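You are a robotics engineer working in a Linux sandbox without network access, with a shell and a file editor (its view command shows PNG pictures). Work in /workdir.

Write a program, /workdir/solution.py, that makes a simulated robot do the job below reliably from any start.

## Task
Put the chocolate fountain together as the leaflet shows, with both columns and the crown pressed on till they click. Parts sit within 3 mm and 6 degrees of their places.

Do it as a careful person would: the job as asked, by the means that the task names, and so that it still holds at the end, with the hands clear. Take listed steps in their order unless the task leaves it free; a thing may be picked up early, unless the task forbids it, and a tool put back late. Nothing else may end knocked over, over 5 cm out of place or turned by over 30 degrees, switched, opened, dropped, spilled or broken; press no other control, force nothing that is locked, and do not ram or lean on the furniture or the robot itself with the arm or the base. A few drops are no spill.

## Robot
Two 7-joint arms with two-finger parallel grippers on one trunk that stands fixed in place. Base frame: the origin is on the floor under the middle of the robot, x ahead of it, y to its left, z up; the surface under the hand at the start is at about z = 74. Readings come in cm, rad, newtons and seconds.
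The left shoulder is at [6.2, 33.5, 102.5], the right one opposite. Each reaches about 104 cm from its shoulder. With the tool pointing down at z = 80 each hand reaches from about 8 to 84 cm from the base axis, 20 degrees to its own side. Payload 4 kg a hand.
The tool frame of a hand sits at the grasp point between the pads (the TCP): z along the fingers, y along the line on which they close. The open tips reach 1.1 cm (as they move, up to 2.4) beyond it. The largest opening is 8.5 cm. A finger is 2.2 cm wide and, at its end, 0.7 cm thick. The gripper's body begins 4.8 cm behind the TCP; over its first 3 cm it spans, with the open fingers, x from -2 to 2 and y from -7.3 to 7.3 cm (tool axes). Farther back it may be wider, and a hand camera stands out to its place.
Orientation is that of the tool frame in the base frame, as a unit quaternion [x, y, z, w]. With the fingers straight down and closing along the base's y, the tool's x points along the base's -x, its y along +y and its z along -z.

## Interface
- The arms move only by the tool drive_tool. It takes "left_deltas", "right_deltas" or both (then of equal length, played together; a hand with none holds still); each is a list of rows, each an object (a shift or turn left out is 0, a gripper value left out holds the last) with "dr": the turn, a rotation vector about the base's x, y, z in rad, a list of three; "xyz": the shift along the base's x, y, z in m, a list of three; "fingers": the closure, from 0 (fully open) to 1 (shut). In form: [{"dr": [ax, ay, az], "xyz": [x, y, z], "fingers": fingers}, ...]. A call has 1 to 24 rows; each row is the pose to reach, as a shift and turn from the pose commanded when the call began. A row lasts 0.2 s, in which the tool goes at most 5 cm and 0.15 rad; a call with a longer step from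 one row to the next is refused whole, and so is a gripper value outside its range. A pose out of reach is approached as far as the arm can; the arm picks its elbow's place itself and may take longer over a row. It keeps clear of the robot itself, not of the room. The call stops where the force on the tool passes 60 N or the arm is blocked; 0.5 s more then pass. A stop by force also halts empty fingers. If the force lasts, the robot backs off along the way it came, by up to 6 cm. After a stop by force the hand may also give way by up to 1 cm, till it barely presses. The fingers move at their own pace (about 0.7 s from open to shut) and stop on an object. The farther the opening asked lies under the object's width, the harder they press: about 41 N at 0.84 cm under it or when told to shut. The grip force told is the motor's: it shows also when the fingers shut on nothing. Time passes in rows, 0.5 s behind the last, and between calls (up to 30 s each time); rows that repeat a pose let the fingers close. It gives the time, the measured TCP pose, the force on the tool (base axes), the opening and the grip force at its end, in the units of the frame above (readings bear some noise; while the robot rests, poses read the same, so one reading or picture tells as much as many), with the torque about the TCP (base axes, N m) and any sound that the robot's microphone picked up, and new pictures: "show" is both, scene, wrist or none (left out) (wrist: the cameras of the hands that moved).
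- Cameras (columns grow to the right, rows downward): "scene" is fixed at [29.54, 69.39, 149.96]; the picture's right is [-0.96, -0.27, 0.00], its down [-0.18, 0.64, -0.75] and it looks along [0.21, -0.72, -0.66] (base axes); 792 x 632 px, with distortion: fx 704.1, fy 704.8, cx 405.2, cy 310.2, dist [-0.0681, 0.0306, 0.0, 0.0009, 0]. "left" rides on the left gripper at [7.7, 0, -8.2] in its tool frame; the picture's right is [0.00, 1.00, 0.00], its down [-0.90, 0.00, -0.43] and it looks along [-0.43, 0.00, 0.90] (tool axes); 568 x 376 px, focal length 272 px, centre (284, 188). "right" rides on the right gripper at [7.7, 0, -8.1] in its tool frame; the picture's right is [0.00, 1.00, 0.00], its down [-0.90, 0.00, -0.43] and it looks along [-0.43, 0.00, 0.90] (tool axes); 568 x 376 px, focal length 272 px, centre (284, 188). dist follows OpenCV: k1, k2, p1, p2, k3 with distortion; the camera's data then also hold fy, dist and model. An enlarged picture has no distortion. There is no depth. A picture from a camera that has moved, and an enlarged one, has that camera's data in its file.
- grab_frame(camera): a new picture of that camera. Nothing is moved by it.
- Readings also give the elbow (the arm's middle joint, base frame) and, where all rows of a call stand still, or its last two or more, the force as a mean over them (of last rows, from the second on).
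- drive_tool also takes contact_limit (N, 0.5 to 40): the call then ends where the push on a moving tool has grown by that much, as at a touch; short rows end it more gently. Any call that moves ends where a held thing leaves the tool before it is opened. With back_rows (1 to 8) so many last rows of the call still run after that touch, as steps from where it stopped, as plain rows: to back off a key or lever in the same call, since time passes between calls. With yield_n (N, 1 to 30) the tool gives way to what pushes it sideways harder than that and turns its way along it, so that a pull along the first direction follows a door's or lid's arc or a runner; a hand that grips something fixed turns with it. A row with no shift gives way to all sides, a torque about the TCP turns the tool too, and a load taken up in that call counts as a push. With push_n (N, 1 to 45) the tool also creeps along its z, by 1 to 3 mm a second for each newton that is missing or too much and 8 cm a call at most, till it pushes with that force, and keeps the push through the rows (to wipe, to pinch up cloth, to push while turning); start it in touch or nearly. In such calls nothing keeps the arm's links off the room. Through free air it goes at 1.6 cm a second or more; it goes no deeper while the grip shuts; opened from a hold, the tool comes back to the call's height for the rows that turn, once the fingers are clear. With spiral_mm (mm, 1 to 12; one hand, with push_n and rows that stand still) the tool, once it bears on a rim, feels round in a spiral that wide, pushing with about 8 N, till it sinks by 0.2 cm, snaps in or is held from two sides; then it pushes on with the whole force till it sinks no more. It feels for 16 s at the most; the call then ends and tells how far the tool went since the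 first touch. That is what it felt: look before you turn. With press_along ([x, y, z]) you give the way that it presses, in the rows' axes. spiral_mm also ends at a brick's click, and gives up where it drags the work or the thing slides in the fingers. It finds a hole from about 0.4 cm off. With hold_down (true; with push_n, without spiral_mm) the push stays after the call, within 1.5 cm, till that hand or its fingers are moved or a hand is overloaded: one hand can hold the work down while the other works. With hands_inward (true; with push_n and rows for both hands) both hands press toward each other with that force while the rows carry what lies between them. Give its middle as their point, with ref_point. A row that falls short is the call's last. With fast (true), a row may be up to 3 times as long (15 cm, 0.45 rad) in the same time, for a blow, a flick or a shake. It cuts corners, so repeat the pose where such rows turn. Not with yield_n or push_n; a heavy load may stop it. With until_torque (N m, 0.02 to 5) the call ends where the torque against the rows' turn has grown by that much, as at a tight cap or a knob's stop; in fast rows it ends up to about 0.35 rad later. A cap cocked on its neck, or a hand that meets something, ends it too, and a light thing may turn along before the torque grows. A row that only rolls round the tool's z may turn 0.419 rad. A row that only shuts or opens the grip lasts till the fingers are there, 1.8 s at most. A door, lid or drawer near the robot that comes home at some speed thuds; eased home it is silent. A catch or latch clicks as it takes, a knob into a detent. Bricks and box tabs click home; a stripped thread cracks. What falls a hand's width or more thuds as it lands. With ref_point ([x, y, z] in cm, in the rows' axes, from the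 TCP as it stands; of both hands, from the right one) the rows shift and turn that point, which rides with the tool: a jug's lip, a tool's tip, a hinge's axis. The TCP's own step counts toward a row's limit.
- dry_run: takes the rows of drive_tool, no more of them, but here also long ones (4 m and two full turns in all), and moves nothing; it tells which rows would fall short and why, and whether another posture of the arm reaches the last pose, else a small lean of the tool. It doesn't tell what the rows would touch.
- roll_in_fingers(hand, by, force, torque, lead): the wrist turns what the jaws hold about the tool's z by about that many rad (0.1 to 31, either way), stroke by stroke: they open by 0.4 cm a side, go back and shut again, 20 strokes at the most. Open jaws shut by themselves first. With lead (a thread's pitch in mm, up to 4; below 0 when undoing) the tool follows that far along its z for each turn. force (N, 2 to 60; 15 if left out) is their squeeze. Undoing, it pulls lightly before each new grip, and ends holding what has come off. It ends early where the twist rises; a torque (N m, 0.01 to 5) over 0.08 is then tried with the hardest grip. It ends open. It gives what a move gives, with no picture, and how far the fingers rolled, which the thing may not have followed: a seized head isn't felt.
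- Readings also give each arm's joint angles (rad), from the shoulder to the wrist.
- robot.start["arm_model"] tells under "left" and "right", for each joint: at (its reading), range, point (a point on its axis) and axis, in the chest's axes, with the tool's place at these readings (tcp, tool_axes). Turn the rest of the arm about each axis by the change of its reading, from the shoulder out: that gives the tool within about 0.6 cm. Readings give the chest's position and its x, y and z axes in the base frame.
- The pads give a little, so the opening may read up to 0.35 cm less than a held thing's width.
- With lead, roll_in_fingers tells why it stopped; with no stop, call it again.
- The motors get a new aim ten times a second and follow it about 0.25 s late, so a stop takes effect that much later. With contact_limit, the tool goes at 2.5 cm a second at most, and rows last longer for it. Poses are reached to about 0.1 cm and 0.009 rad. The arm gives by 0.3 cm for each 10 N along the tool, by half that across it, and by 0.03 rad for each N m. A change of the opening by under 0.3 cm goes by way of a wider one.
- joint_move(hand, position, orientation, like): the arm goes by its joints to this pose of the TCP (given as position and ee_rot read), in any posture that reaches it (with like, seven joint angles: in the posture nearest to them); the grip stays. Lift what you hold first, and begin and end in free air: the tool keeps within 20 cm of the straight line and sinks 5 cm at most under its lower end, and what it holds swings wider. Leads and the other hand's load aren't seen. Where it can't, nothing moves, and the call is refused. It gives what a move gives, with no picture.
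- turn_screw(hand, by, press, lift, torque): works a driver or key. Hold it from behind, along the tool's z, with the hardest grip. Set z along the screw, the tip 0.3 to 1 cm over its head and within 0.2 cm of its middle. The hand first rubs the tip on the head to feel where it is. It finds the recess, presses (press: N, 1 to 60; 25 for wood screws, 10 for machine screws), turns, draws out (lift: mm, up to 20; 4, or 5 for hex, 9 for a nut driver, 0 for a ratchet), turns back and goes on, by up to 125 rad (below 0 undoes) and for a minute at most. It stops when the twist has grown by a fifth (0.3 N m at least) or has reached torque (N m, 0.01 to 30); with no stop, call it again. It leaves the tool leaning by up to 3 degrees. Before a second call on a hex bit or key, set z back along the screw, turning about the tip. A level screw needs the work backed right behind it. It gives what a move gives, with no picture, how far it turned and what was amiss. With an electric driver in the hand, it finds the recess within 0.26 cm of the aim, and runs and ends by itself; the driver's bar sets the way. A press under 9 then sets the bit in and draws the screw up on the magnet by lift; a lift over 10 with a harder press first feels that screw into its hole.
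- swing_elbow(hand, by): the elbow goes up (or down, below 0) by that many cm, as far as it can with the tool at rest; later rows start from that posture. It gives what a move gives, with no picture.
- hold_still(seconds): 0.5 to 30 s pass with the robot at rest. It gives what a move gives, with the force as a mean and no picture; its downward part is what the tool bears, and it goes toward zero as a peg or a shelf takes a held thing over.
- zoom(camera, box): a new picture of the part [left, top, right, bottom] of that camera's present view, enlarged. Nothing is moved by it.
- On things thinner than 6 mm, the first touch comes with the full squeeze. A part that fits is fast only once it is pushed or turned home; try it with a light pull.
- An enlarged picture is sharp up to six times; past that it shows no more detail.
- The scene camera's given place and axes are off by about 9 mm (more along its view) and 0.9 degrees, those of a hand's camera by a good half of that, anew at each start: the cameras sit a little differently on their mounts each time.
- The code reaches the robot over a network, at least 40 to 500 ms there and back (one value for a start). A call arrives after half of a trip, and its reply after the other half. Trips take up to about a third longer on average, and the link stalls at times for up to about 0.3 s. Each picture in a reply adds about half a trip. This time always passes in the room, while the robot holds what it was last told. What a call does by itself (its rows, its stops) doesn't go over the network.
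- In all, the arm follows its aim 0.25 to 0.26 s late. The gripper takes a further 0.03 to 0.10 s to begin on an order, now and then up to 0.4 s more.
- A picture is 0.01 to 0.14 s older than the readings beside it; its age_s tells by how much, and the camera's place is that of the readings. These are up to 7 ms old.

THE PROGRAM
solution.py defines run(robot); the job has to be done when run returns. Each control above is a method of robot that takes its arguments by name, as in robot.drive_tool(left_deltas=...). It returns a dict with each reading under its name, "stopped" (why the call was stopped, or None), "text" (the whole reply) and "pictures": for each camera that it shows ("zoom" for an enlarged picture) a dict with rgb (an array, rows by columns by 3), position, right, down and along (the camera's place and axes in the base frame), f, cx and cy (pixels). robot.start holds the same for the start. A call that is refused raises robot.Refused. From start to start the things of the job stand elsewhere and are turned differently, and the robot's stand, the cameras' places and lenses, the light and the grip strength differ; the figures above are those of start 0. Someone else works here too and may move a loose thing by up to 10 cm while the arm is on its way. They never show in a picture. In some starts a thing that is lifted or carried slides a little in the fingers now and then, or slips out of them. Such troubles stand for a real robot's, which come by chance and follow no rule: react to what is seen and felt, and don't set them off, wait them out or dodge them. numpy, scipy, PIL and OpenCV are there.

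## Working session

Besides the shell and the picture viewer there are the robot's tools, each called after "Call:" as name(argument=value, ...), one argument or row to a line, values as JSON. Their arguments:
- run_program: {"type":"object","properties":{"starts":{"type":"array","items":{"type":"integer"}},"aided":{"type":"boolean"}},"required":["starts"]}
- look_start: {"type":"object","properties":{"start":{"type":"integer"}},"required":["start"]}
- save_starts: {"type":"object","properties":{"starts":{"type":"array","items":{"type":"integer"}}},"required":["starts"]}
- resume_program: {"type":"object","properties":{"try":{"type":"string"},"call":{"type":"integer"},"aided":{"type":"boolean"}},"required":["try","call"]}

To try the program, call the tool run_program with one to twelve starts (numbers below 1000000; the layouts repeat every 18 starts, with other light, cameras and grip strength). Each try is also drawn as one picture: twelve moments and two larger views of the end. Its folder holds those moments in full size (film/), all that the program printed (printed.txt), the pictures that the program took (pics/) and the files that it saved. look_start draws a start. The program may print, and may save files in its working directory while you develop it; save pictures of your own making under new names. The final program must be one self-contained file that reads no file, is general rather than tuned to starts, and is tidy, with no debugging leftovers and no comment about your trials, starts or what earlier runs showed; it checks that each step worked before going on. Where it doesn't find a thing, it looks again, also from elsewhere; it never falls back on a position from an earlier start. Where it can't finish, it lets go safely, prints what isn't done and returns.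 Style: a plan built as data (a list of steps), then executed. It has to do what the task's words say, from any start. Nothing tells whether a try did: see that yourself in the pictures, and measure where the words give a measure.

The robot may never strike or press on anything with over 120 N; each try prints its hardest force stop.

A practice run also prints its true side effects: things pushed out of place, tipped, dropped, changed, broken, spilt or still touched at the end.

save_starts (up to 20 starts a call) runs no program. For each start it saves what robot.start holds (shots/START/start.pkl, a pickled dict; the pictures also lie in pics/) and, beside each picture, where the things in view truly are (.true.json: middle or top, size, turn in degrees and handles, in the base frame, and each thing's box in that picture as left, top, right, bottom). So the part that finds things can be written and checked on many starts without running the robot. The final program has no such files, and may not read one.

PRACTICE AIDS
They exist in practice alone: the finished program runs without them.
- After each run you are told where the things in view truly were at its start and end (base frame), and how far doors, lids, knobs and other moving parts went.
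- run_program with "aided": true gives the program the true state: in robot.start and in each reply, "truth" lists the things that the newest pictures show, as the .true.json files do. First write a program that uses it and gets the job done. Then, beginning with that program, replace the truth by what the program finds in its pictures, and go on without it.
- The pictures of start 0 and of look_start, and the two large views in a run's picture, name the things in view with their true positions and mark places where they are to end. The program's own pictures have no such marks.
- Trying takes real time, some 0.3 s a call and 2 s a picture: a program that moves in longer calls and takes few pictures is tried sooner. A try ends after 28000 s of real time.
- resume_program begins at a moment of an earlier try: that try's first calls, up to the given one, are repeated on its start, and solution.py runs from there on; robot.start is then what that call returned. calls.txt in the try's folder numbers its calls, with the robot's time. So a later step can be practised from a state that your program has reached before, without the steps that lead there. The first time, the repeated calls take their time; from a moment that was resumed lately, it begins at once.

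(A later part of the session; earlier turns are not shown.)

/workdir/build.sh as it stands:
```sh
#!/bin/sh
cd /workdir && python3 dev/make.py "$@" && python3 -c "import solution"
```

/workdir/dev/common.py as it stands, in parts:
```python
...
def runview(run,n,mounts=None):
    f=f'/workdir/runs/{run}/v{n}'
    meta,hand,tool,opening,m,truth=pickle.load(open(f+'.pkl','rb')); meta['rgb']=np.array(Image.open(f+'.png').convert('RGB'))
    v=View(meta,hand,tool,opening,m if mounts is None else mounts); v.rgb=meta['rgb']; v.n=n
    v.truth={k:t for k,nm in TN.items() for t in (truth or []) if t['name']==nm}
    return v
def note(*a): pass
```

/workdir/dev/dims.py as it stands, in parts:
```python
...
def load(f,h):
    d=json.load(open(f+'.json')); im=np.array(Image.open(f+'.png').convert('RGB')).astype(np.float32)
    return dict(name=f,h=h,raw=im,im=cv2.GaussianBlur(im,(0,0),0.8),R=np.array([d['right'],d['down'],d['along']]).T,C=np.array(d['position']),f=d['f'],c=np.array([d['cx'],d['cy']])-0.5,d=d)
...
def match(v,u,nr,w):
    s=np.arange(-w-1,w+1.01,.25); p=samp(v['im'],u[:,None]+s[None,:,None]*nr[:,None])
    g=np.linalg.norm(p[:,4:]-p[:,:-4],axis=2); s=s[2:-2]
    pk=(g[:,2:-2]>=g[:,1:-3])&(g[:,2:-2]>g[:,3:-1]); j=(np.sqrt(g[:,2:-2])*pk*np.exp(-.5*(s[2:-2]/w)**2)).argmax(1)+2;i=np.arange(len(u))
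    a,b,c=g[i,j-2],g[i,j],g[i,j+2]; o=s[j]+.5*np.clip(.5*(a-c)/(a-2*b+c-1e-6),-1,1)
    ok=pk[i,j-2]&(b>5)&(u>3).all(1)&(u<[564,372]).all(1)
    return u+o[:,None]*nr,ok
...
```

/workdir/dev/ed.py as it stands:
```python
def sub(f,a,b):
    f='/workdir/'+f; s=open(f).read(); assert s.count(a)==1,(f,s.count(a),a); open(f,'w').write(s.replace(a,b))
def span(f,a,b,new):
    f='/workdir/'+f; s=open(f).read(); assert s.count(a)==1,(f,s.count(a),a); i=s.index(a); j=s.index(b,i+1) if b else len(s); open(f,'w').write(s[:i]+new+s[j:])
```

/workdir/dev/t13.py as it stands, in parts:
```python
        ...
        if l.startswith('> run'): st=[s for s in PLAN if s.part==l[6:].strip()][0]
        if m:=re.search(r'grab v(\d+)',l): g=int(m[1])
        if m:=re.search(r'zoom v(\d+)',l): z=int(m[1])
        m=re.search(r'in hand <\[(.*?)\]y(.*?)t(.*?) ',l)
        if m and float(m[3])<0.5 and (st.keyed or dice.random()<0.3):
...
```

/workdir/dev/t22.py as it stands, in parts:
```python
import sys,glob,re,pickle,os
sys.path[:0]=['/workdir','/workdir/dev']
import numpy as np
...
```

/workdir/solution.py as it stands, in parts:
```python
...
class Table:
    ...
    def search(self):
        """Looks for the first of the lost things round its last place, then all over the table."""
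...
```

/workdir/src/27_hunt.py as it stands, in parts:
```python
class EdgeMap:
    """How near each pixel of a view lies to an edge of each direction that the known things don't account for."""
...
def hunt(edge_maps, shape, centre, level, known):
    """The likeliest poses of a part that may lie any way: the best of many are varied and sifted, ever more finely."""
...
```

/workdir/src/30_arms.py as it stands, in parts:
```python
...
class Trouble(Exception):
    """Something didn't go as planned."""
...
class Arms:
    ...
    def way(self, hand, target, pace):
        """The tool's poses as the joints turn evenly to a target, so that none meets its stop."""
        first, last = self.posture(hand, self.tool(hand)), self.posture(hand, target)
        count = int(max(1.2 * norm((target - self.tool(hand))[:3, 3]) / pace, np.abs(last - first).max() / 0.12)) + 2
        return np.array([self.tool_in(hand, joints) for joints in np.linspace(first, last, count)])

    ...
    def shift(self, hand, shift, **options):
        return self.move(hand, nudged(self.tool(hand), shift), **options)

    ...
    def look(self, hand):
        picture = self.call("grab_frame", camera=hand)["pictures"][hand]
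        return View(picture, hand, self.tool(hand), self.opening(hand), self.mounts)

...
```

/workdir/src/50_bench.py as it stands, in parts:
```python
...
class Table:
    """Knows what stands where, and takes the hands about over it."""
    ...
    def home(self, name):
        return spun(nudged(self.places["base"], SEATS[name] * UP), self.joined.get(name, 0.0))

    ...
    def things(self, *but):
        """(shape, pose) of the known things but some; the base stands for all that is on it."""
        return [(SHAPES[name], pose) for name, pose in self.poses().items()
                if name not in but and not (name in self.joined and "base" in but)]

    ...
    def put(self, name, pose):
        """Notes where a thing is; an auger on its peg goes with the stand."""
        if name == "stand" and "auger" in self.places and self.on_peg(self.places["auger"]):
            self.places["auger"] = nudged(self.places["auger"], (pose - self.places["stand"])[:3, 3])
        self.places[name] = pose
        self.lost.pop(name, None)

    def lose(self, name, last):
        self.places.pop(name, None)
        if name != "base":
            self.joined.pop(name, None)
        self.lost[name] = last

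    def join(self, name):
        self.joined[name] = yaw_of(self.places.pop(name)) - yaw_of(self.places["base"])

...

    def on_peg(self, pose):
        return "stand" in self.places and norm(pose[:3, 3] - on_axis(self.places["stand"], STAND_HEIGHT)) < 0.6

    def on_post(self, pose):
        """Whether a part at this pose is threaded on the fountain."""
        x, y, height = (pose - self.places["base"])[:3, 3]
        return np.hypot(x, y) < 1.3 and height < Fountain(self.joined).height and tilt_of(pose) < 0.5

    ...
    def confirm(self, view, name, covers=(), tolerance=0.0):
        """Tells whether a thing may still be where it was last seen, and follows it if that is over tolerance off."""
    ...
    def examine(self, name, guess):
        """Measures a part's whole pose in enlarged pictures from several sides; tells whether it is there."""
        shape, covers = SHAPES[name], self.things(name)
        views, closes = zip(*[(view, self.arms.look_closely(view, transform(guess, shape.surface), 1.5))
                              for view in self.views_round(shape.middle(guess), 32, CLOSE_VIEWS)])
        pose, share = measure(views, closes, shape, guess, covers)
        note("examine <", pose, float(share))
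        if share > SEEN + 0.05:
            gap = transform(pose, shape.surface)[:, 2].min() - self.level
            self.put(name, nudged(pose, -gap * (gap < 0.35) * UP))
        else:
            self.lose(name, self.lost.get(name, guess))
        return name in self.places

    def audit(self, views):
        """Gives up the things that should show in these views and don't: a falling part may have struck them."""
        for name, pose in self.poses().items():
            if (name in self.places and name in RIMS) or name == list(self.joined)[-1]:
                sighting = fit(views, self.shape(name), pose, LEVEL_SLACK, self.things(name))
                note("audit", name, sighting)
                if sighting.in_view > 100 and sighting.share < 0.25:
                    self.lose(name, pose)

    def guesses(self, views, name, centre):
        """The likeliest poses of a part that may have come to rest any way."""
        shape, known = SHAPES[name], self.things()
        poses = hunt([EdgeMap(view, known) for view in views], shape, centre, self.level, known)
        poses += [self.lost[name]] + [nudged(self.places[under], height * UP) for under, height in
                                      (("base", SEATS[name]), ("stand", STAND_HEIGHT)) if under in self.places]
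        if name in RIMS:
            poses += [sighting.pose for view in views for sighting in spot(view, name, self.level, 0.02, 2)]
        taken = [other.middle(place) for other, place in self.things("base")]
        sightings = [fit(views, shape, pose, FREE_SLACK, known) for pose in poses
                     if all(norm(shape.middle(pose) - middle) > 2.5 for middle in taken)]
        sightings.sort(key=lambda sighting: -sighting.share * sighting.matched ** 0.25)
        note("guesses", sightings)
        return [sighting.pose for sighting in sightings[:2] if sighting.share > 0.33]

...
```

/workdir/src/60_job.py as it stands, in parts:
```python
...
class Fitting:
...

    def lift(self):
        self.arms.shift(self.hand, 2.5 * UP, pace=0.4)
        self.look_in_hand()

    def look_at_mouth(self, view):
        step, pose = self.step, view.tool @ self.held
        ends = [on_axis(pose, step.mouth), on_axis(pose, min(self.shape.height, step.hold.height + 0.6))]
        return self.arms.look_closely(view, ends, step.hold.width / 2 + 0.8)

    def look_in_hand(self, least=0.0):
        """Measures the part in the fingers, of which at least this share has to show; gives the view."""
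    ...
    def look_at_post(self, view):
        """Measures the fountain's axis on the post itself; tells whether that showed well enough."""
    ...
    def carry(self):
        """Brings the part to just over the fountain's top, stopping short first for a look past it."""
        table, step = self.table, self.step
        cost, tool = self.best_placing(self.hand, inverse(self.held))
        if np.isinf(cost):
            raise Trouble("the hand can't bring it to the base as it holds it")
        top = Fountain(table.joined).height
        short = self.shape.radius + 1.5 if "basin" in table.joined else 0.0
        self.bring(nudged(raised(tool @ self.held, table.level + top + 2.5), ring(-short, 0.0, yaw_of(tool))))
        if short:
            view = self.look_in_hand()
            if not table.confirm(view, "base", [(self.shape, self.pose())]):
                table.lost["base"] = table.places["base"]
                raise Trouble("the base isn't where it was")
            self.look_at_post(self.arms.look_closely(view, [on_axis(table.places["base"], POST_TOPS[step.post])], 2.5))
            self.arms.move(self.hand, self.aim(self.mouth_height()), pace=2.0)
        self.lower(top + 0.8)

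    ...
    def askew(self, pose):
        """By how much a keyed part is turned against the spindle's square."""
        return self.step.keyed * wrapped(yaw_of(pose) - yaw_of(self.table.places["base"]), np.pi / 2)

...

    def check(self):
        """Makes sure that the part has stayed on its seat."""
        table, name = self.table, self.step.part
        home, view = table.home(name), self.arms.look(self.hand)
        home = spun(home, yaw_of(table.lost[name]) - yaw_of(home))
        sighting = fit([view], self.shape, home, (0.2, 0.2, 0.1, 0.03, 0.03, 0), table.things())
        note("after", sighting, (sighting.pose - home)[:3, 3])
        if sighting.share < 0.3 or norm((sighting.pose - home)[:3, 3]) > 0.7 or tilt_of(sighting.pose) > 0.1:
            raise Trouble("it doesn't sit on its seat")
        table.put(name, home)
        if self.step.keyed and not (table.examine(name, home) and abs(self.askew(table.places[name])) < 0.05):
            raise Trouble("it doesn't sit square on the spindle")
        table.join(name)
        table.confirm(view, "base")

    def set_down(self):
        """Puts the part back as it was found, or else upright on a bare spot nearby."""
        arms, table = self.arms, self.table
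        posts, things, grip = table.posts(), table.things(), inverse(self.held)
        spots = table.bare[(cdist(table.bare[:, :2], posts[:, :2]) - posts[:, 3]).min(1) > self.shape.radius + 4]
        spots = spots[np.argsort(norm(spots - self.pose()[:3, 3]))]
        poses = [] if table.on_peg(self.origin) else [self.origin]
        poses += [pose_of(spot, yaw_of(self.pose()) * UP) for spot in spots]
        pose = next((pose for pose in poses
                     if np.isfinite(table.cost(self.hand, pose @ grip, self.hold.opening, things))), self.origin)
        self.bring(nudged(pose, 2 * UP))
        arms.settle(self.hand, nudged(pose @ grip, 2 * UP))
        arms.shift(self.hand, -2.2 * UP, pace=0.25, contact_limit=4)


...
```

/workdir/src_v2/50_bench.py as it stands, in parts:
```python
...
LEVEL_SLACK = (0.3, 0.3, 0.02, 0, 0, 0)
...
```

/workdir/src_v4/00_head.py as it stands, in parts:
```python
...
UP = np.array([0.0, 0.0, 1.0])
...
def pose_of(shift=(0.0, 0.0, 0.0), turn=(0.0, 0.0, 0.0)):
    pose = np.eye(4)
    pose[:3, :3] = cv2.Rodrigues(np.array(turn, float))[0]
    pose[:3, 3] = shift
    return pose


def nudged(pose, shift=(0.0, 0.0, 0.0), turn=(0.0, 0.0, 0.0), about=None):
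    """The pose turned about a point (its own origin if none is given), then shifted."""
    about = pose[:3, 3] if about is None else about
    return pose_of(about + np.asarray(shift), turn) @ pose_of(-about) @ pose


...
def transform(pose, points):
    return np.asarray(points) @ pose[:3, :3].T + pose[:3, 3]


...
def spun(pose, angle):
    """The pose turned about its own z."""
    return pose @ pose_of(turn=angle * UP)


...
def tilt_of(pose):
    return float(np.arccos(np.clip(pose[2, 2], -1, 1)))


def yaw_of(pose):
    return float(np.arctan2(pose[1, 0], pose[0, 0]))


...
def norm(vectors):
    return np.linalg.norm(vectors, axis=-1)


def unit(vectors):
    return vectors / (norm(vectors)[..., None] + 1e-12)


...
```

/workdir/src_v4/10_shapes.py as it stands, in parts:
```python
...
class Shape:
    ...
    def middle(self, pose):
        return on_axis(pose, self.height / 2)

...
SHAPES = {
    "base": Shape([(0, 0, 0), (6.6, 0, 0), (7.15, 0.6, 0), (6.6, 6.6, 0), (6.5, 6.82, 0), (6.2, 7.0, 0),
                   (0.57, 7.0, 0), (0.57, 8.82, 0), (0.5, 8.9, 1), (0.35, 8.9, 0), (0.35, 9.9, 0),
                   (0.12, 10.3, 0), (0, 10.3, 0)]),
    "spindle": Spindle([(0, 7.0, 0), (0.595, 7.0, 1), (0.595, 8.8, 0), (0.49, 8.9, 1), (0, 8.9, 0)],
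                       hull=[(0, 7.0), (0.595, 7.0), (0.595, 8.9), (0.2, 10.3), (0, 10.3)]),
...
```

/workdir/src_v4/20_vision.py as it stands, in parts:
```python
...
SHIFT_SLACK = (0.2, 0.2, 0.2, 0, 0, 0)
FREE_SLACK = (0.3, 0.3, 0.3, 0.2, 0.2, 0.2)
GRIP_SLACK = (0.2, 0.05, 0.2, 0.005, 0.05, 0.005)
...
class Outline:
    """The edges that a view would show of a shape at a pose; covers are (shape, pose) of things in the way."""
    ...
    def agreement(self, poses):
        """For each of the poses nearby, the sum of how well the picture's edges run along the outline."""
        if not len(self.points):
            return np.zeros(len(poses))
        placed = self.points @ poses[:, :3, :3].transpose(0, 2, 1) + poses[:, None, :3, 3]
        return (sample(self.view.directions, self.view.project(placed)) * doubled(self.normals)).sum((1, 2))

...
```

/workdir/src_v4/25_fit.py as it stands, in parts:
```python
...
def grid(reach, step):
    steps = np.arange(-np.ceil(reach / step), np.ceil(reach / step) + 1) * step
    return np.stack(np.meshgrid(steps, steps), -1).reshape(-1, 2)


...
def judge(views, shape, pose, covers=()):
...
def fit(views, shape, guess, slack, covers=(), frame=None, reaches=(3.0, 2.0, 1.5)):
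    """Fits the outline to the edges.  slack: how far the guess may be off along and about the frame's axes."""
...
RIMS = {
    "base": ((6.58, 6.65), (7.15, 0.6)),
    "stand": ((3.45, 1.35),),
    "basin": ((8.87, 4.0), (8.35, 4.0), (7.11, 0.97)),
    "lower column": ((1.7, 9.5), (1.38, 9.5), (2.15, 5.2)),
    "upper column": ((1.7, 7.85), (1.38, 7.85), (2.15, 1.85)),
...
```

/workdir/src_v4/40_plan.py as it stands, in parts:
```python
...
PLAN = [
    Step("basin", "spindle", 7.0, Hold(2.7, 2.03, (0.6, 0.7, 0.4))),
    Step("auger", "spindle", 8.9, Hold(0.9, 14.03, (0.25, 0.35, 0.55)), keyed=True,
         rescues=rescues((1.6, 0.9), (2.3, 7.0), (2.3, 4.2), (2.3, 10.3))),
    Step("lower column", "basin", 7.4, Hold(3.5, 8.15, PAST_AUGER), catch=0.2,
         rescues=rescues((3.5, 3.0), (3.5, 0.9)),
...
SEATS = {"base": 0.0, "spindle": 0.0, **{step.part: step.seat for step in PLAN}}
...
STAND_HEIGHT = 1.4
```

```bash
cd /workdir && cp final_v2.py solution.py && cat > dev/t23.py <<'E'
import pickle,re,sys,os
d,name=sys.argv[1:3]; last=None
for l in open(d+'/log.txt'):
    m=re.search(r'(grab|zoom) v(\d+)',l)
    if m:
        t=[(x['centre'],x['tilt']) for x in pickle.load(open(f'{d}/v{m.group(2)}.pkl','rb'))[-1] if name in x['name']]
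        k=t and ([round(c*2) for c in t[0][0]],round(t[0][1]/3))
        if t and k!=last and t[0][0][2]<91: print('   TRUTH v'+m.group(2),t)
        last=k or last
    if re.search(r'^> run|^! |DROP|audit '+name+'|heard|TRUE|examine <|guesses|after <',l): print(re.sub(r' q \[.*?\]','',l.strip())[:190])
E
python3 dev/t23.py runs/039_start63021 auger | awk '/run lower/{p=1} p' | head -24; echo; python3 dev/t23.py runs/039_start65 auger | awk '/run lower/{p=1} p' | head -22
```

```text
> run lower column
DROP lower column [55.98 17.58 92.54]y-22.1t175.7
! run Trouble('dev drop')
audit auger <[61.58  4.57 82.87]y14.4t0.0 444/586=0.75>
guesses (<[55.18 20.41 75.7 ]y26.7t85.1 270/490=0.54>,<[55.18 20.41 75.71]y26.8t85.2 271/494=0.54>,<[55.18 20.41 75.71]y26.3t85.3 266/488=0.54>,<[55.18 20.41 75.72]y27.1t85.4 268/493=0.53>)
examine < [55.16 20.4  75.68]y27.0t85.2 0.800
TRUE lower column ((57.500,16.300,76.100),85,-154.000) FOUND [57.48 16.27 76.11] [55.16 20.4  75.72]y27.0t85.2
> run lower column
   TRUTH v92 [([64.7, -0.1, 84.5], 72)]
after <[61.78  4.58 81.34]y-13.1t0.1 164/196=0.80> [ 0.04  0.   -0.04]
#328 drive l [ 0.   -0.   -0.11]  -> [61.27  4.56 93.44]y-7.4t145.4 F [0.6 0.4 2.8] w 2.860 g 0 | heard: snap
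> run large tier
   TRUTH v110 [([65.0, -0.3, 84.5], 71)]
after <[61.68  4.57 85.23]y31.8t0.2 183/214=0.82> [-0.01  0.02  0.05]
> run upper column
DROP upper column [ 54.38   3.77 108.62]y-2.7t152.4
#400 drive l []  -> [ 54.4    3.82 108.64]y-2.5t152.2 F [ 0.3 -0.2 -0.5] w 4.980 g 0 | heard: thud, thud
! run Trouble('dev drop')
   TRUTH v118 [([65.0, -0.2, 84.5], 71)]
guesses (<[60.14 -5.15 76.23]y-59.2t93.3 177/309=0.56>,<[60.13 -5.14 76.27]y-62.7t93.6 174/308=0.55>,<[80.22 -8.23 78.7 ]y144.5t114.2 140/237=0.57>,<[80.19 -8.24 78.75]y151.2t114.1 135/236=0
examine < [60.11 -5.14 76.35]y-59.7t94.2 0.706
TRUE upper column ((56.900,-7.300,76.000),94,127.000) FOUND [56.9  -7.38 75.97] [60.11 -5.14 76.25]y-59.7t94.2
> run upper column
after <[61.7   4.66 89.38]y140.5t0.1 209/229=0.88> [ 0.03 -0.01  0.05]

> run lower column
DROP lower column [ 57.59  13.17 106.7 ]y21.8t135.0
#231 drive l []  -> [ 57.6   13.18 106.67]y21.7t135.0 F [0.2 0.8 0.4] w 5.010 g 0 | heard: thud
! run Trouble('dev drop')
audit auger <[65.4  14.38 82.87]y7.4t0.0 424/626=0.67>
guesses (<[63.88 13.35 82.87]y-11.9t59.2 492/687=0.71>,<[63.9  13.36 82.91]y-8.8t59.7 490/690=0.70>,<[63.76 13.36 83.03]y-8.5t58.0 410/700=0.58>,<[55.61 13.67 87.57]y177.7t119.3 272/599=0.45
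examine < [63.87 13.35 82.84]y-2.8t58.9 0.912
TRUE lower column ((59.800,13.500,85.300),59,101.000) FOUND [59.81 13.51 85.29] [63.87 13.35 82.84]y-2.8t58.9
> run lower column
   TRUTH v93 [([66.3, 14.9, 90.2], 9)]
   TRUTH v98 [([66.6, 14.9, 90.2], 11)]
   TRUTH v99 [([66.4, 14.9, 90.2], 10)]
   TRUTH v101 [([66.7, 14.9, 90.2], 13)]
   TRUTH v114 [([66.3, 15.1, 90.2], 10)]
   TRUTH v116 [([66.4, 15.1, 90.2], 11)]
   TRUTH v117 [([66.3, 15.1, 90.2], 10)]
   TRUTH v119 [([66.4, 15.1, 90.2], 11)]
   TRUTH v120 [([66.3, 15.1, 90.2], 10)]
   TRUTH v122 [([66.6, 15.2, 90.2], 13)]
! run Trouble("it doesn't slide down to its seat")
   TRUTH v123 [([66.3, 15.3, 90.2], 11)]
audit auger <[65.44 14.41 82.89]y7.4t0.0 97/632=0.15>
```

```bash
cd /workdir && f=runs/039_start63021/log.txt; n=$(grep -n "grab v92" $f | cut -d: -f1); sed -n "$((n-13)),$((n+22))p" $f | sed -E 's/ q \[[^]]*\]//; s/^ *//; s/ w [0-9.]+ g [0-9]+//' | cut -c1-150; echo ======; f=runs/039_start65/log.txt; n=$(grep -n "grab v93" $f | cut -d: -f1); sed -n "$((n-12)),$((n+3))p" $f | sed -E 's/ q \[[^]]*\]//; s/^ *//; s/ w [0-9.]+ g [0-9]+//' | cut -c1-150
```

```text
#272 grab v90
between <[55.13 20.44 75.66]y27.0t85.2 315/359=0.86> [-0.03  0.04 -0.05]
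> take_hold
#273 drive l []  -> [56.4  18.32 77.16]y-59.6t156.1 F [-0.4 -0.5 -0.2]
> lift
#274 drive l [0.  0.  2.5]  -> [56.41 18.31 79.69]y-59.7t156.1 F [ 1.1 -0.5  0.5]
#275 grab v91
in hand <[55.17 20.45 78.23]y27.1t85.4 273/304=0.88> moved [-0.06 -0.03  0.  ] [ 0.06 -0.2  -0.17]
> hand_over
meeting -0.709 [55.32 39.9  92.39]y21.1t64.5
#276 drive l [-0.    0.   10.99]  -> [56.35 18.28 90.62]y-60.2t156.1 F [ 0.3 -1.  -0.9]
#277 drive l [ 0.93 19.73  1.35]  -> [57.26 38.11 91.98]y-33.8t130.2 F [-0.3 -0.1 -1. ]
#278 drive l [-0.28  0.99  2.57]  -> [57.01 39.06 94.65]y-32.6t129.0 F [-0.7 -0.6 -0.7]
#279 grab v92
in hand <[55.31 39.91 92.48]y21.6t64.6 268/304=0.86> moved [-0.01  0.03  0.04] [-0.   -0.18  0.  ]
#280 drive r []  -> [ 50.06 -59.91 115.99]y-28.8t145.8 F [ 0.7  0.3 -0.3]
#281 drive r [ 19.33  32.17 -12.34]  -> [ 69.43 -27.89 103.66]y-21.9t143.1 F [ 0.1 -1.2  0.5]
#282 drive r [-7.48 48.88 -0.13]  -> [ 62.    21.14 103.56]y-3.4t126.1 F [-0.5 -0.6  0.2]
#283 drive r [-1.67  2.78  0.  ]  -> [ 60.39  23.82 103.56]y-1.7t124.7 F [ 0.2 -0.1 -0.1]
> close_in right [55.33 39.89 92.44]y21.8t64.8 [-0.83 -0.35  9.12]y22.9t137.0
#284 drive r [ 0.26  9.68 -6.72] {contact_limit:6} -> [60.5  33.5  96.76]y-1.6t124.5 F [-0.1  1.4  0. ]
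#285 drive r [ 0.12  0.2  -0.08] {contact_limit:10} -> [60.61 33.72 96.66]y-1.6t124.7 F [0.8 0.  0.1]
#286 grab v93
between <[55.31 39.95 92.5 ]y21.8t64.8 249/329=0.74> [-0.02  0.05  0.06]
#287 drive r []  -> [60.62 33.72 96.75]y-1.6t124.5 F [0.  0.6 0.6]
#288 drive l []  -> [57.05 39.05 94.57]y-32.6t129.1 F [-0.7  0.6  0.9]
#289 drive l [-2.42  8.99  7.58]  -> [ 54.56  48.12 102.18]y-32.6t129.1 F [-0.5 -0.7 -0.2]
#290 drive l [ 0.  -0.   1.3]  -> [ 54.63  48.11 103.5 ]y-32.7t129.1 F [-0.6  0.3  0.4]
#291 drive l [-4.31 11.24 -0.02]  -> [ 50.23  59.3  103.57]y24.1t149.7 F [ 1.  -0.1 -0.7]
#292 drive l [-0.32  0.65 12.5 ]  -> [ 49.96  59.92 115.96]y28.7t145.9 F [ 0.1  0.  -0.8]
#293 grab v94
in hand <[55.33 39.94 92.4 ]y21.6t64.7 217/250=0.84> moved [-0.01 -0.06 -0.02] [0.06 0.15 0.06]
> carry
#294 drive r [ -3.48 -21.57   3.93]  -> [ 57.19  12.13 100.73]y1.6t150.3 F [-0.2  0.3 -0.3]
#295 drive r [-0.09 -8.43  8.5 ]  -> [ 57.     3.72 109.03]y9.9t137.2 F [-0.4  0.7 -1. ]
#296 swing r [] {by:2.826} -> [ 57.03   3.73 109.08]y9.9t137.2 F [-0.4  0.  -0.2]
======
confirm stand <[63.75 29.21 73.99]y0.0t0.0 98/100=0.91>
confirm lower column <[63.81 13.35 82.81]y-2.8t58.9 198/224=0.85>
> close_in left [63.87 13.35 82.84]y-2.8t58.9 [ 0.75 -0.03  9.24]y177.6t145.6
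#267 drive l [ 2.74  0.06 -6.24] {contact_limit:6} -> [56.34 13.5  88.54]y175.2t155.5 F [-0.8  0.5  0. ]
#268 drive l [ 0.    0.08 -0.23] {contact_limit:10} -> [56.18 13.53 88.33]y175.2t155.5 F [ 0.4 -1.2 -0.5]
#269 drive l [ 0.13  0.06 -0.06] {contact_limit:10} -> [56.38 13.58 88.24]y175.2t155.5 F [ 0.  -0.1  0.4]
#270 grab v92
between <[63.8  13.37 82.81]y-2.8t58.9 222/300=0.72> [-0.07  0.02 -0.03]
> take_hold
#271 drive l []  -> [56.37 13.58 88.25]y175.2t155.5 F [-0.1 -0.3  0.2]
> lift
#272 drive l [0.  0.  2.5]  -> [56.45 13.71 90.73]y175.2t155.5 F [-1.2  0.3 -0.9]
#273 grab v93
in hand <[63.92 13.48 85.33]y-2.8t59.4 212/249=0.82> moved [ 0.08 -0.03  0.02] [-0.12 -0.48 -0.08]
> carry
#274 drive l [-0.    0.   16.17]  -> [ 56.34  13.55 106.89]y175.2t155.5 F [ 0.  -0.6  0.5]
```

```bash
cd /workdir && python3 - <<'E'
import pickle
d='runs/039_start63021'
for n in range(84,93):
    p,hand,tool,op,m,t=pickle.load(open(f'{d}/v{n}.pkl','rb'))
    print(n,[(x['centre'],x['tilt']) for x in t if 'auger' in x['name']],tool[:3,3].round(1),tool[:3,2].round(2),[round(v,1) for v in p['position']])
E
f=runs/039_start63021/log.txt; n=$(grep -n "grab v90" $f | cut -d: -f1); sed -n "$((n-24)),$((n))p" $f | grep -v confirm | sed -E 's/ q \[[^]]*\]//; s/^ *//; s/ w [0-9.]+ g [0-9]+//' | cut -c1-130 | tail -15
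```

```text
84 [([61.6, 4.6, 90.2], 0)] [53.2 17.6 97.8] [ 0.33 -0.1  -0.94] [np.float64(57.4), np.float64(16.2), np.float64(108.0)]
85 [([61.6, 4.6, 90.2], 0)] [53.2 17.6 97.8] [ 0.33 -0.1  -0.94] [np.float64(57.4), np.float64(16.2), np.float64(108.1)]
86 [([61.6, 4.6, 90.2], 0)] [43.  11.9 92.2] [ 0.75  0.24 -0.62] [np.float64(41.5), np.float64(11.4), np.float64(103.2)]
87 [([61.6, 4.6, 90.2], 0)] [43.  11.9 92.2] [ 0.75  0.24 -0.62] [np.float64(41.5), np.float64(11.4), np.float64(103.3)]
88 [([61.6, 4.6, 90.2], 0)] [ 55.4  21.  103.4] [ 0.15 -0.38 -0.91] [np.float64(57.8), np.float64(18.0), np.float64(114.0)]
89 [([61.6, 4.6, 90.2], 0)] [55.3 21.  83.5] [ 0.15 -0.38 -0.91] [np.float64(57.7), np.float64(18.0), np.float64(94.0)]
90 [([61.6, 4.6, 90.2], 0)] [56.4 18.3 77.2] [ 0.15 -0.38 -0.91] [np.float64(58.8), np.float64(15.3), np.float64(87.6)]
91 [([61.6, 4.6, 90.2], 0)] [56.4 18.3 79.7] [ 0.14 -0.38 -0.91] [np.float64(58.8), np.float64(15.4), np.float64(90.2)]
92 [([64.7, -0.1, 84.5], 72)] [57.  39.1 94.6] [ 0.2  -0.75 -0.63] [np.float64(60.2), np.float64(42.1), np.float64(104.9)]
> approach
cost 5.538 left 3.000 lean 1.900
#261 drive l [-0.   -0.   11.31]  -> [ 43.07  11.77 103.54]y17.2t128.4 F [ 0.  -0.2  0.1]
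#262 drive l [ 0.35 11.89 -0.06]  -> [ 43.39  23.75 103.48]y-9.5t156.2 F [-0.4  0.4 -0.8]
#263 drive l [11.98 -2.74  0.  ]  -> [ 55.43  20.95 103.44]y-59.3t156.0 F [ 0.3 -0.7  0.3]
#264 grab v88
#265 drive l []  -> [ 55.43  20.99 103.48]y-59.0t156.1 F [ 0.  -0.3  1. ]
#266 drive l [ -0.03  -0.05 -15.92] {contact_limit:6} -> [55.26 20.94 87.54]y-59.1t156.0 F [ 1.1  0.6 -0.2]
#267 drive l [-0.01 -0.01 -3.98] {contact_limit:6} -> [55.34 20.96 83.53]y-59.1t156.0 F [ 0.6  0.6 -0.3]
#268 grab v89
> close_in left [55.16 20.4  75.72]y27.0t85.2 [-0.47  1.16  2.57]y112.2t71.1
#269 drive l [ 1.05 -2.56 -6.08] {contact_limit:6} -> [56.46 18.3  77.5 ]y-59.6t156.0 F [ 0.3  0.7 -0.3]
#270 drive l [-0.02 -0.01 -0.26] {contact_limit:10} -> [56.43 18.31 77.26]y-59.6t156.0 F [ 0.  -0.1 -0.3]
#271 drive l [ 0.   -0.02 -0.06] {contact_limit:10} -> [56.4  18.32 77.16]y-59.6t156.0 F [ 0.   0.8 -0.4]
#272 grab v90
```

```bash
cd /workdir && python3 - <<'E'
import sys; sys.path.insert(0,'/workdir/dev')
from ed import *
span('src/60_job.py','''    def lift(self):''','''    def look_at_mouth''','''    def lift(self):
        """Lifts the part a little, and out from under any part of the fountain that overhangs it."""
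        points = transform(self.pose(), self.shape.surface) - self.table.places["base"][:3, 3]
        nearest = min(points * (1, 1, 0), key=norm)
        out = max([0] + [SHAPES[name].radius + 0.8 - norm(nearest) for name in self.table.joined
                         if SEATS[name] > points[:, 2].min()])
        self.arms.shift(self.hand, out * unit(nearest) + max(2.5, 2 * out) * UP, pace=0.4)
        self.look_in_hand()

''')
span('src/60_job.py','''            view = self.look_in_hand()
            if not table.confirm''','''            self.look_at_post(self.arms.look_closely''','''            view = self.look_in_hand()
            table.check_fountain(view, [(self.shape, self.pose())])
''')
sub('src/60_job.py','''        """Puts the part back as it was found, or else upright on a bare spot nearby."""''','''        """Puts the part back as it was found on the table or its post, or else upright on a bare spot nearby."""''')
sub('src/60_job.py','''        poses = [] if table.on_peg(self.origin) else [self.origin]
''','''        poses = [self.origin] if table.gap_under(self.shape, self.origin) < 0.5 or table.on_post(self.origin) else []
''')
sub('src/50_bench.py','''    def on_peg(self, pose):''','''    def gap_under(self, shape, pose):
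        return transform(pose, shape.surface)[:, 2].min() - self.level

    def on_peg(self, pose):''')
sub('src/50_bench.py','''            gap = transform(pose, shape.surface)[:, 2].min() - self.level
''','''            gap = self.gap_under(shape, pose)
''')
span('src/50_bench.py','''    def audit(self, views):''','''        if name in RIMS:
            poses += [sighting''','''    def gone(self, views, name, covers=()):
        """Whether a thing should show in these views and doesn't."""
        sighting = fit(views, self.shape(name), self.poses()[name], LEVEL_SLACK, [*covers, *self.things(name)])
        note("audit", name, sighting)
        return sighting.in_view > 25 * len(views) + 25 and sighting.share < 0.25

    def audit(self, views):
        """Gives up the things that are gone from these views: a falling part may have struck them."""
        for name, pose in self.poses().items():
            exposed = (name in self.places and name in RIMS) or name == list(self.joined)[-1]
            if exposed and name in self.poses() and self.gone(views, name):
                self.lose(name, pose)

    def check_fountain(self, view, covers):
        """Makes sure that the fountain and its newest part have stayed where they were."""
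        newest = list(self.joined)[-1]
        if not self.confirm(view, "base", covers):
            self.lost["base"] = self.places["base"]
            raise Trouble("the base isn't where it was")
        if self.gone([view], newest, covers):
            self.lose(newest, self.home(newest))
            raise Trouble(f"the {newest} has come off its seat")

    def guesses(self, views, name, centre):
        """The likeliest poses of a part that may have come to rest any way."""
        shape, known, last = SHAPES[name], self.things(), self.lost[name]
        poses = hunt([EdgeMap(view, known) for view in views], shape, centre, self.level, known)
        tipped = np.array([nudged(last, turn=(*turn, 0)) for turn in grid(0.3, 0.015)])
        poses += [last, tipped[sum(Outline(view, shape, last, known).agreement(tipped) for view in views).argmax()]]
        poses += [nudged(self.places[under], height * UP)
                  for under, height in (("base", SEATS[name]), ("stand", STAND_HEIGHT)) if under in self.places]
''')
E
cat > dev/t24.py <<'E'
import sys,re; sys.path.insert(0,'/workdir/dev')
from common import *
import collections
res=collections.defaultdict(list); names=[s.part for s in PLAN]
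for d in sorted(glob.glob('/workdir/runs/03[13459]_*')):
    run=os.path.basename(d); L=open(d+'/log.txt').read().splitlines(); part=None; ay=0
    for i,l in enumerate(L):
        m=re.match(r'> run (.*)',l)
        if m: part=m.group(1)
        m=re.match(r'\s*examine < \[.*\]y(-?[\d.]+)t',l)
        if m and part=='auger': ay=np.radians(float(m.group(1)))
        m=re.match(r'\s*confirm base <\[(.*)\]y',l)
        if m and 'in hand' in L[i-1] and part!='basin':
            n=[int(x) for k in L[i-4:i] for x in re.findall(r'grab v(\d+)',k)][-1]; v=runview(run,n)
            base=np.array(m.group(1).split(),float); held=pose_of(np.array(re.search(r'<\[(.*?)\]',L[i-1]).group(1).split(),float))
            j=['base']+names[:names.index(part)]; home={k:pose_of(base+SEATS[k]*UP,ay*UP) for k in j}
            s=fit([v],SHAPES[j[-1]],home[j[-1]],LEVEL_SLACK,[(SHAPES[part],held)]+[(SHAPES[k],home[k]) for k in j[:-1]])
            res[j[-1]].append((round(s.share,2),s.in_view,run.replace('_start','/')))
for k,v in res.items(): print(k,len(v),'median view',np.median([x[1] for x in v]),sorted(v)[:5])
E
python3 dev/t24.py
```

```text
basin 37 median view 437.0 [(0.89, 437, '031/43'), (0.91, 431, '034/59'), (0.91, 439, '033/51'), (0.92, 415, '031/45'), (0.92, 439, '034/61')]
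auger 37 median view 45.0 [(0.0, 0, '035/65'), (0.0, 0, '035/65'), (0.0, 0, '035/65'), (0.22, 10, '039/63021'), (0.3, 49, '039/65')]
lower column 33 median view 0.0 [(0.0, 0, '031/36'), (0.0, 0, '031/37'), (0.0, 0, '031/38'), (0.0, 0, '031/39'), (0.0, 0, '031/40')]
large tier 33 median view 117.0 [(0.48, 119, '034/58'), (0.48, 124, '034/55'), (0.52, 19, '033/48'), (0.55, 124, '035/64'), (0.55, 125, '031/44')]
upper column 33 median view 89.0 [(0.66, 91, '033/48'), (0.67, 78, '033/52'), (0.7, 81, '031/40'), (0.72, 87, '034/57'), (0.73, 86, '033/36')]
middle tier 33 median view 204.0 [(0.67, 202, '033/48'), (0.7, 203, '033/36'), (0.7, 205, '031/36'), (0.72, 198, '033/53'), (0.73, 204, '031/45')]
small tier 33 median view 208.0 [(0.51, 208, '033/49'), (0.54, 205, '033/48'), (0.54, 206, '033/52'), (0.55, 199, '031/40'), (0.58, 215, '031/39')]
```

```bash
cd /workdir && python3 - <<'E'
import sys; sys.path.insert(0,'/workdir/dev')
from ed import *
span('src/50_bench.py','''    def gone(self''','''    def guesses(self''','''    def audit(self, views, names=SHAPES):
        """Gives up the loose things, and the fountain's newest two, that should show in these views and don't."""
        for name, pose in self.poses().items():
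            if name in names and ((name in self.places and name in RIMS) or name in list(self.joined)[1:][-2:]):
                sighting = fit(views, self.shape(name), pose, LEVEL_SLACK, self.things(name))
                note("audit", name, sighting)
                if sighting.in_view > 20 + 20 * len(views) and sighting.share < 0.25:
                    self.lose(name, pose)

''')
sub('src/60_job.py','''            table.check_fountain(view, [(self.shape, self.pose())])
''','''            if not table.confirm(view, "base", [(self.shape, self.pose())]):
                table.lost["base"] = table.places["base"]
                raise Trouble("the base isn't where it was")
''')
E
cat > dev/t25.py <<'E'
import sys,re; sys.path.insert(0,'/workdir/dev')
from common import *
import collections
res=collections.defaultdict(list); names=[s.part for s in PLAN]
for d in sorted(glob.glob('/workdir/runs/03[13459]_*')):
    run=os.path.basename(d); L=open(d+'/log.txt').read().splitlines(); part=None; ay=0; n=0; joined=None
    for i,l in enumerate(L):
        m=re.match(r'> run (.*)',l)
        if m: part=m.group(1); joined=None
        m=re.search(r'grab v(\d+)',l)
        if m: n=int(m.group(1))
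        m=re.match(r'\s*examine < \[.*\]y(-?[\d.]+)t',l)
        if m and part=='auger': ay=np.radians(float(m.group(1)))
        m=re.match(r'\s*confirm base <\[(.*)\]y',l); kind=None
        if m and 'after <' in L[i-1] and part!='basin': base=np.array(m.group(1).split(),float); kind='check'; joined=part
        if re.match(r'#\d+ grab',l) and joined: kind='audit'
        if kind:
            v=runview(run,n)
            j=['base']+names[:names.index(part)+1]; home={k:pose_of(base+SEATS[k]*UP,ay*UP) for k in j}
            s=fit([v],SHAPES['auger'],home['auger'],LEVEL_SLACK,[(SHAPES[k],home[k]) for k in j if k!='auger'])
            res[kind,part].append((round(s.share,2),s.in_view,run.replace('_start','/')))
for k,v in res.items(): print(k,len(v),'median view',np.median([x[1] for x in v]),sorted(v)[:3])
E
python3 dev/t25.py
```

```text
('check', 'lower column') 33 median view 200.0 [(0.1, 155, '039/63021'), (0.34, 204, '033/49'), (0.38, 203, '033/52')]
('audit', 'lower column') 32 median view 123.0 [(0.1, 104, '039/63021'), (0.25, 102, '033/49'), (0.66, 123, '031/39')]
('check', 'large tier') 33 median view 218.0 [(0.25, 204, '039/63021'), (0.26, 223, '033/49'), (0.4, 216, '033/52')]
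('check', 'upper column') 33 median view 73.0 [(0.06, 24, '039/63021'), (0.27, 93, '033/49'), (0.37, 73, '034/59')]
('audit', 'upper column') 33 median view 23.0 [(0.04, 20, '039/63021'), (0.09, 25, '033/49'), (0.32, 23, '031/45')]
('check', 'middle tier') 33 median view 74.0 [(0.1, 59, '033/49'), (0.15, 81, '039/63021'), (0.39, 106, '034/60')]
('audit', 'middle tier') 12 median view 23.0 [(0.35, 29, '033/49'), (0.4, 22, '035/66'), (0.42, 23, '034/63')]
('check', 'small tier') 33 median view 69.0 [(0.18, 76, '039/63021'), (0.2, 61, '033/49'), (0.35, 66, '033/48')]
('check', 'crown') 33 median view 79.0 [(0.21, 65, '039/63021'), (0.37, 89, '033/49'), (0.41, 101, '033/52')]
('audit', 'crown') 33 median view 20.0 [(0.0, 17, '039/63021'), (0.23, 22, '031/36'), (0.3, 19, '033/48')]
('audit', 'small tier') 7 median view 23.0 [(0.34, 24, '033/41'), (0.41, 24, '034/59'), (0.42, 23, '035/66')]
```

```bash
cd /workdir && python3 - <<'E'
import sys; sys.path.insert(0,'/workdir/dev')
from ed import *
old=open('/workdir/src_v4/50_bench.py').read()
span('src/50_bench.py','''    def audit(self''','''    def guesses(self''',old[old.index('    def audit(self'):old.index('    def guesses(self')])
E
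sed -e "s/s=fit(\[v\],SHAPES\['auger'\],home\['auger'\],LEVEL_SLACK,\(.*\))$/pv=j[-2]; cov=[(SHAPES[k],home[k]) for k in j if k!=pv]; s=fit([v],SHAPES[pv],snap([v],SHAPES[pv],home[pv],0.3,cov),(0.2,0.2,0.1,0.03,0.03,0),cov)/" -e "s/if kind:/if kind=='check':/" dev/t25.py > dev/t26.py; python3 dev/t26.py
```

```text
('check', 'lower column') 33 median view 195.0 [(0.18, 140, '039/63021'), (0.41, 189, '034/54'), (0.45, 171, '031/43')]
('check', 'large tier') 33 median view 108.0 [(0.66, 117, '033/48'), (0.79, 119, '033/49'), (0.8, 101, '031/47')]
('check', 'upper column') 33 median view 140.0 [(0.57, 144, '035/64'), (0.59, 139, '034/55'), (0.61, 140, '031/44')]
('check', 'middle tier') 33 median view 162.0 [(0.47, 157, '033/49'), (0.8, 120, '033/52'), (0.82, 170, '034/58')]
('check', 'small tier') 33 median view 193.0 [(0.72, 176, '033/49'), (0.74, 191, '039/63021'), (0.77, 171, '033/53')]
('check', 'crown') 33 median view 99.0 [(0.41, 95, '033/52'), (0.43, 96, '031/36'), (0.44, 102, '034/61')]
```

```bash
cd /workdir && sed -i "s/snap(\[v\],SHAPES\[pv\],home\[pv\],0.3,cov)/home[pv]/" dev/t26.py && python3 dev/t26.py | cut -c1-125 && python3 - <<'E'
import sys; sys.path.insert(0,'/workdir/dev')
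from ed import *
span('src/60_job.py','''    def check(self):''','''    def set_down''','''    def check(self):
        """Makes sure that the part, and the one before it, have stayed on their seats."""
        table, name = self.table, self.step.part
        home, view = table.home(name), self.arms.look(self.hand)
        home = spun(home, yaw_of(table.lost[name]) - yaw_of(home))
        sighting = fit([view], self.shape, home, SEAT_SLACK, table.things())
        note("after", sighting, (sighting.pose - home)[:3, 3])
        if sighting.share < 0.3 or norm((sighting.pose - home)[:3, 3]) > 0.7 or tilt_of(sighting.pose) > 0.1:
            raise Trouble("it doesn't sit on its seat")
        table.put(name, home)
        if self.step.keyed and not (table.examine(name, home) and abs(self.askew(table.places[name])) < 0.05):
            raise Trouble("it doesn't sit square on the spindle")
        table.join(name)
        table.confirm(view, "base")
        for before in list(table.joined)[1:][-2:-1]:
            sighting = fit([view], SHAPES[before], table.home(before), SEAT_SLACK, table.things(before))
            note("before", sighting)
            if sighting.in_view > 80 and sighting.share < 0.25:
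                table.lose(before, table.home(before))
                raise Trouble(f"the {before} has come off its seat")

''')
sub('src/20_vision.py','''FREE_SLACK =''','''SEAT_SLACK = (0.2, 0.2, 0.1, 0.03, 0.03, 0)
FREE_SLACK =''')
E
f=runs/039_start65/log.txt; grep -n "audit auger\|guesses\|examine <\|grab v12[3-9]" $f | tail -n +5 | cut -c1-150 | head -14
cat > dev/t27.py <<'E'
import sys; sys.path.insert(0,'/workdir/dev')
import common
from common import *
common.note=lambda *a:None
t=Table(None); t.places={'base':pose_of((65.4,14.38,74),np.radians(5)*UP)}; t.joined['basin']=0.; t.lost={'auger':pose_of((65.4,14.38,82.9),np.radians(7.4)*UP)}
V=[runview('039_start65',n) for n in range(123,127)]
for g in t.guesses(V,'auger',np.array([65.4,14.4])): print(SHAPES['auger'].middle(g),np.degrees(tilt_of(g)),judge(V,SHAPES['auger'],g,t.things()).share)
E
python3 dev/t27.py
```

```text
('check', 'lower column') 33 median view 198.0 [(0.1, 156, '039/63021'), (0.31, 198, '033/49'), (0.42, 199, '033/52')]
('check', 'large tier') 33 median view 110.0 [(0.66, 117, '033/48'), (0.79, 102, '031/47'), (0.79, 119, '033/49')]
('check', 'upper column') 33 median view 147.0 [(0.54, 134, '035/64'), (0.6, 150, '034/55'), (0.63, 140, '031/44')]
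('check', 'middle tier') 33 median view 162.0 [(0.79, 119, '033/52'), (0.82, 170, '034/58'), (0.83, 154, '033/48')]
('check', 'small tier') 33 median view 193.0 [(0.72, 176, '033/49'), (0.74, 191, '039/63021'), (0.77, 171, '033/53')]
('check', 'crown') 33 median view 98.0 [(0.41, 97, '031/42'), (0.45, 103, '033/49'), (0.53, 98, '031/44')]
339:      examine < [65.42 14.33 82.9 ]y7.4t0.1 0.837
401:  audit auger <[65.4  14.38 82.87]y7.4t0.0 424/626=0.67>
402:  guesses (<[63.88 13.35 82.87]y-11.9t59.2 492/687=0.71>,<[63.9  13.36 82.91]y-8.8t59.7 490/690=0.70>,<[63.76 13.36 83.03]y-8.5t58.0 410/700=0.58>
419:    examine < [63.87 13.35 82.84]y-2.8t58.9 0.912
586:  #355 grab v123
588:  #357 grab v124
590:  #359 grab v125
592:  #361 grab v126
600:  audit auger <[65.44 14.41 82.89]y7.4t0.0 97/632=0.15>
601:  guesses (<[63.89 13.06 82.85]y10.3t58.9 512/725=0.70>,<[63.89 13.06 82.85]y-10.8t58.9 512/726=0.70>,<[55.28 13.51 86.22]y163.7t110.3 225/606=0.3
604:    #363 grab v127
608:    #367 grab v129
615:    examine < [63.89 13.04 82.88]y10.5t59.1 0.900
636:  guesses (<[66.92 15.54 94.01]y-118.8t169.7 108/323=0.33>,<[65.62 14.49 82.11]y-0.9t7.8 168/571=0.29>,<[65.63 14.51 82.1 ]y-1.1t7.3 166/570=0.29>
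[66.335 15.222 90.129] 10.76241624857191 0.7057971014492753
[66.305 15.2   89.997] 10.228579397562177 0.5457227138643068
```

```bash
cd /workdir && python3 - <<'E'
import sys; sys.path.insert(0,'/workdir/dev')
from ed import *
sub('src/60_job.py','sighting.in_view > 80 and sighting.share < 0.25','sighting.in_view > 80 and sighting.share < 0.2')
E
./build.sh final && ./build.sh dev dev/drop.py
```

```text
1719 lines
```

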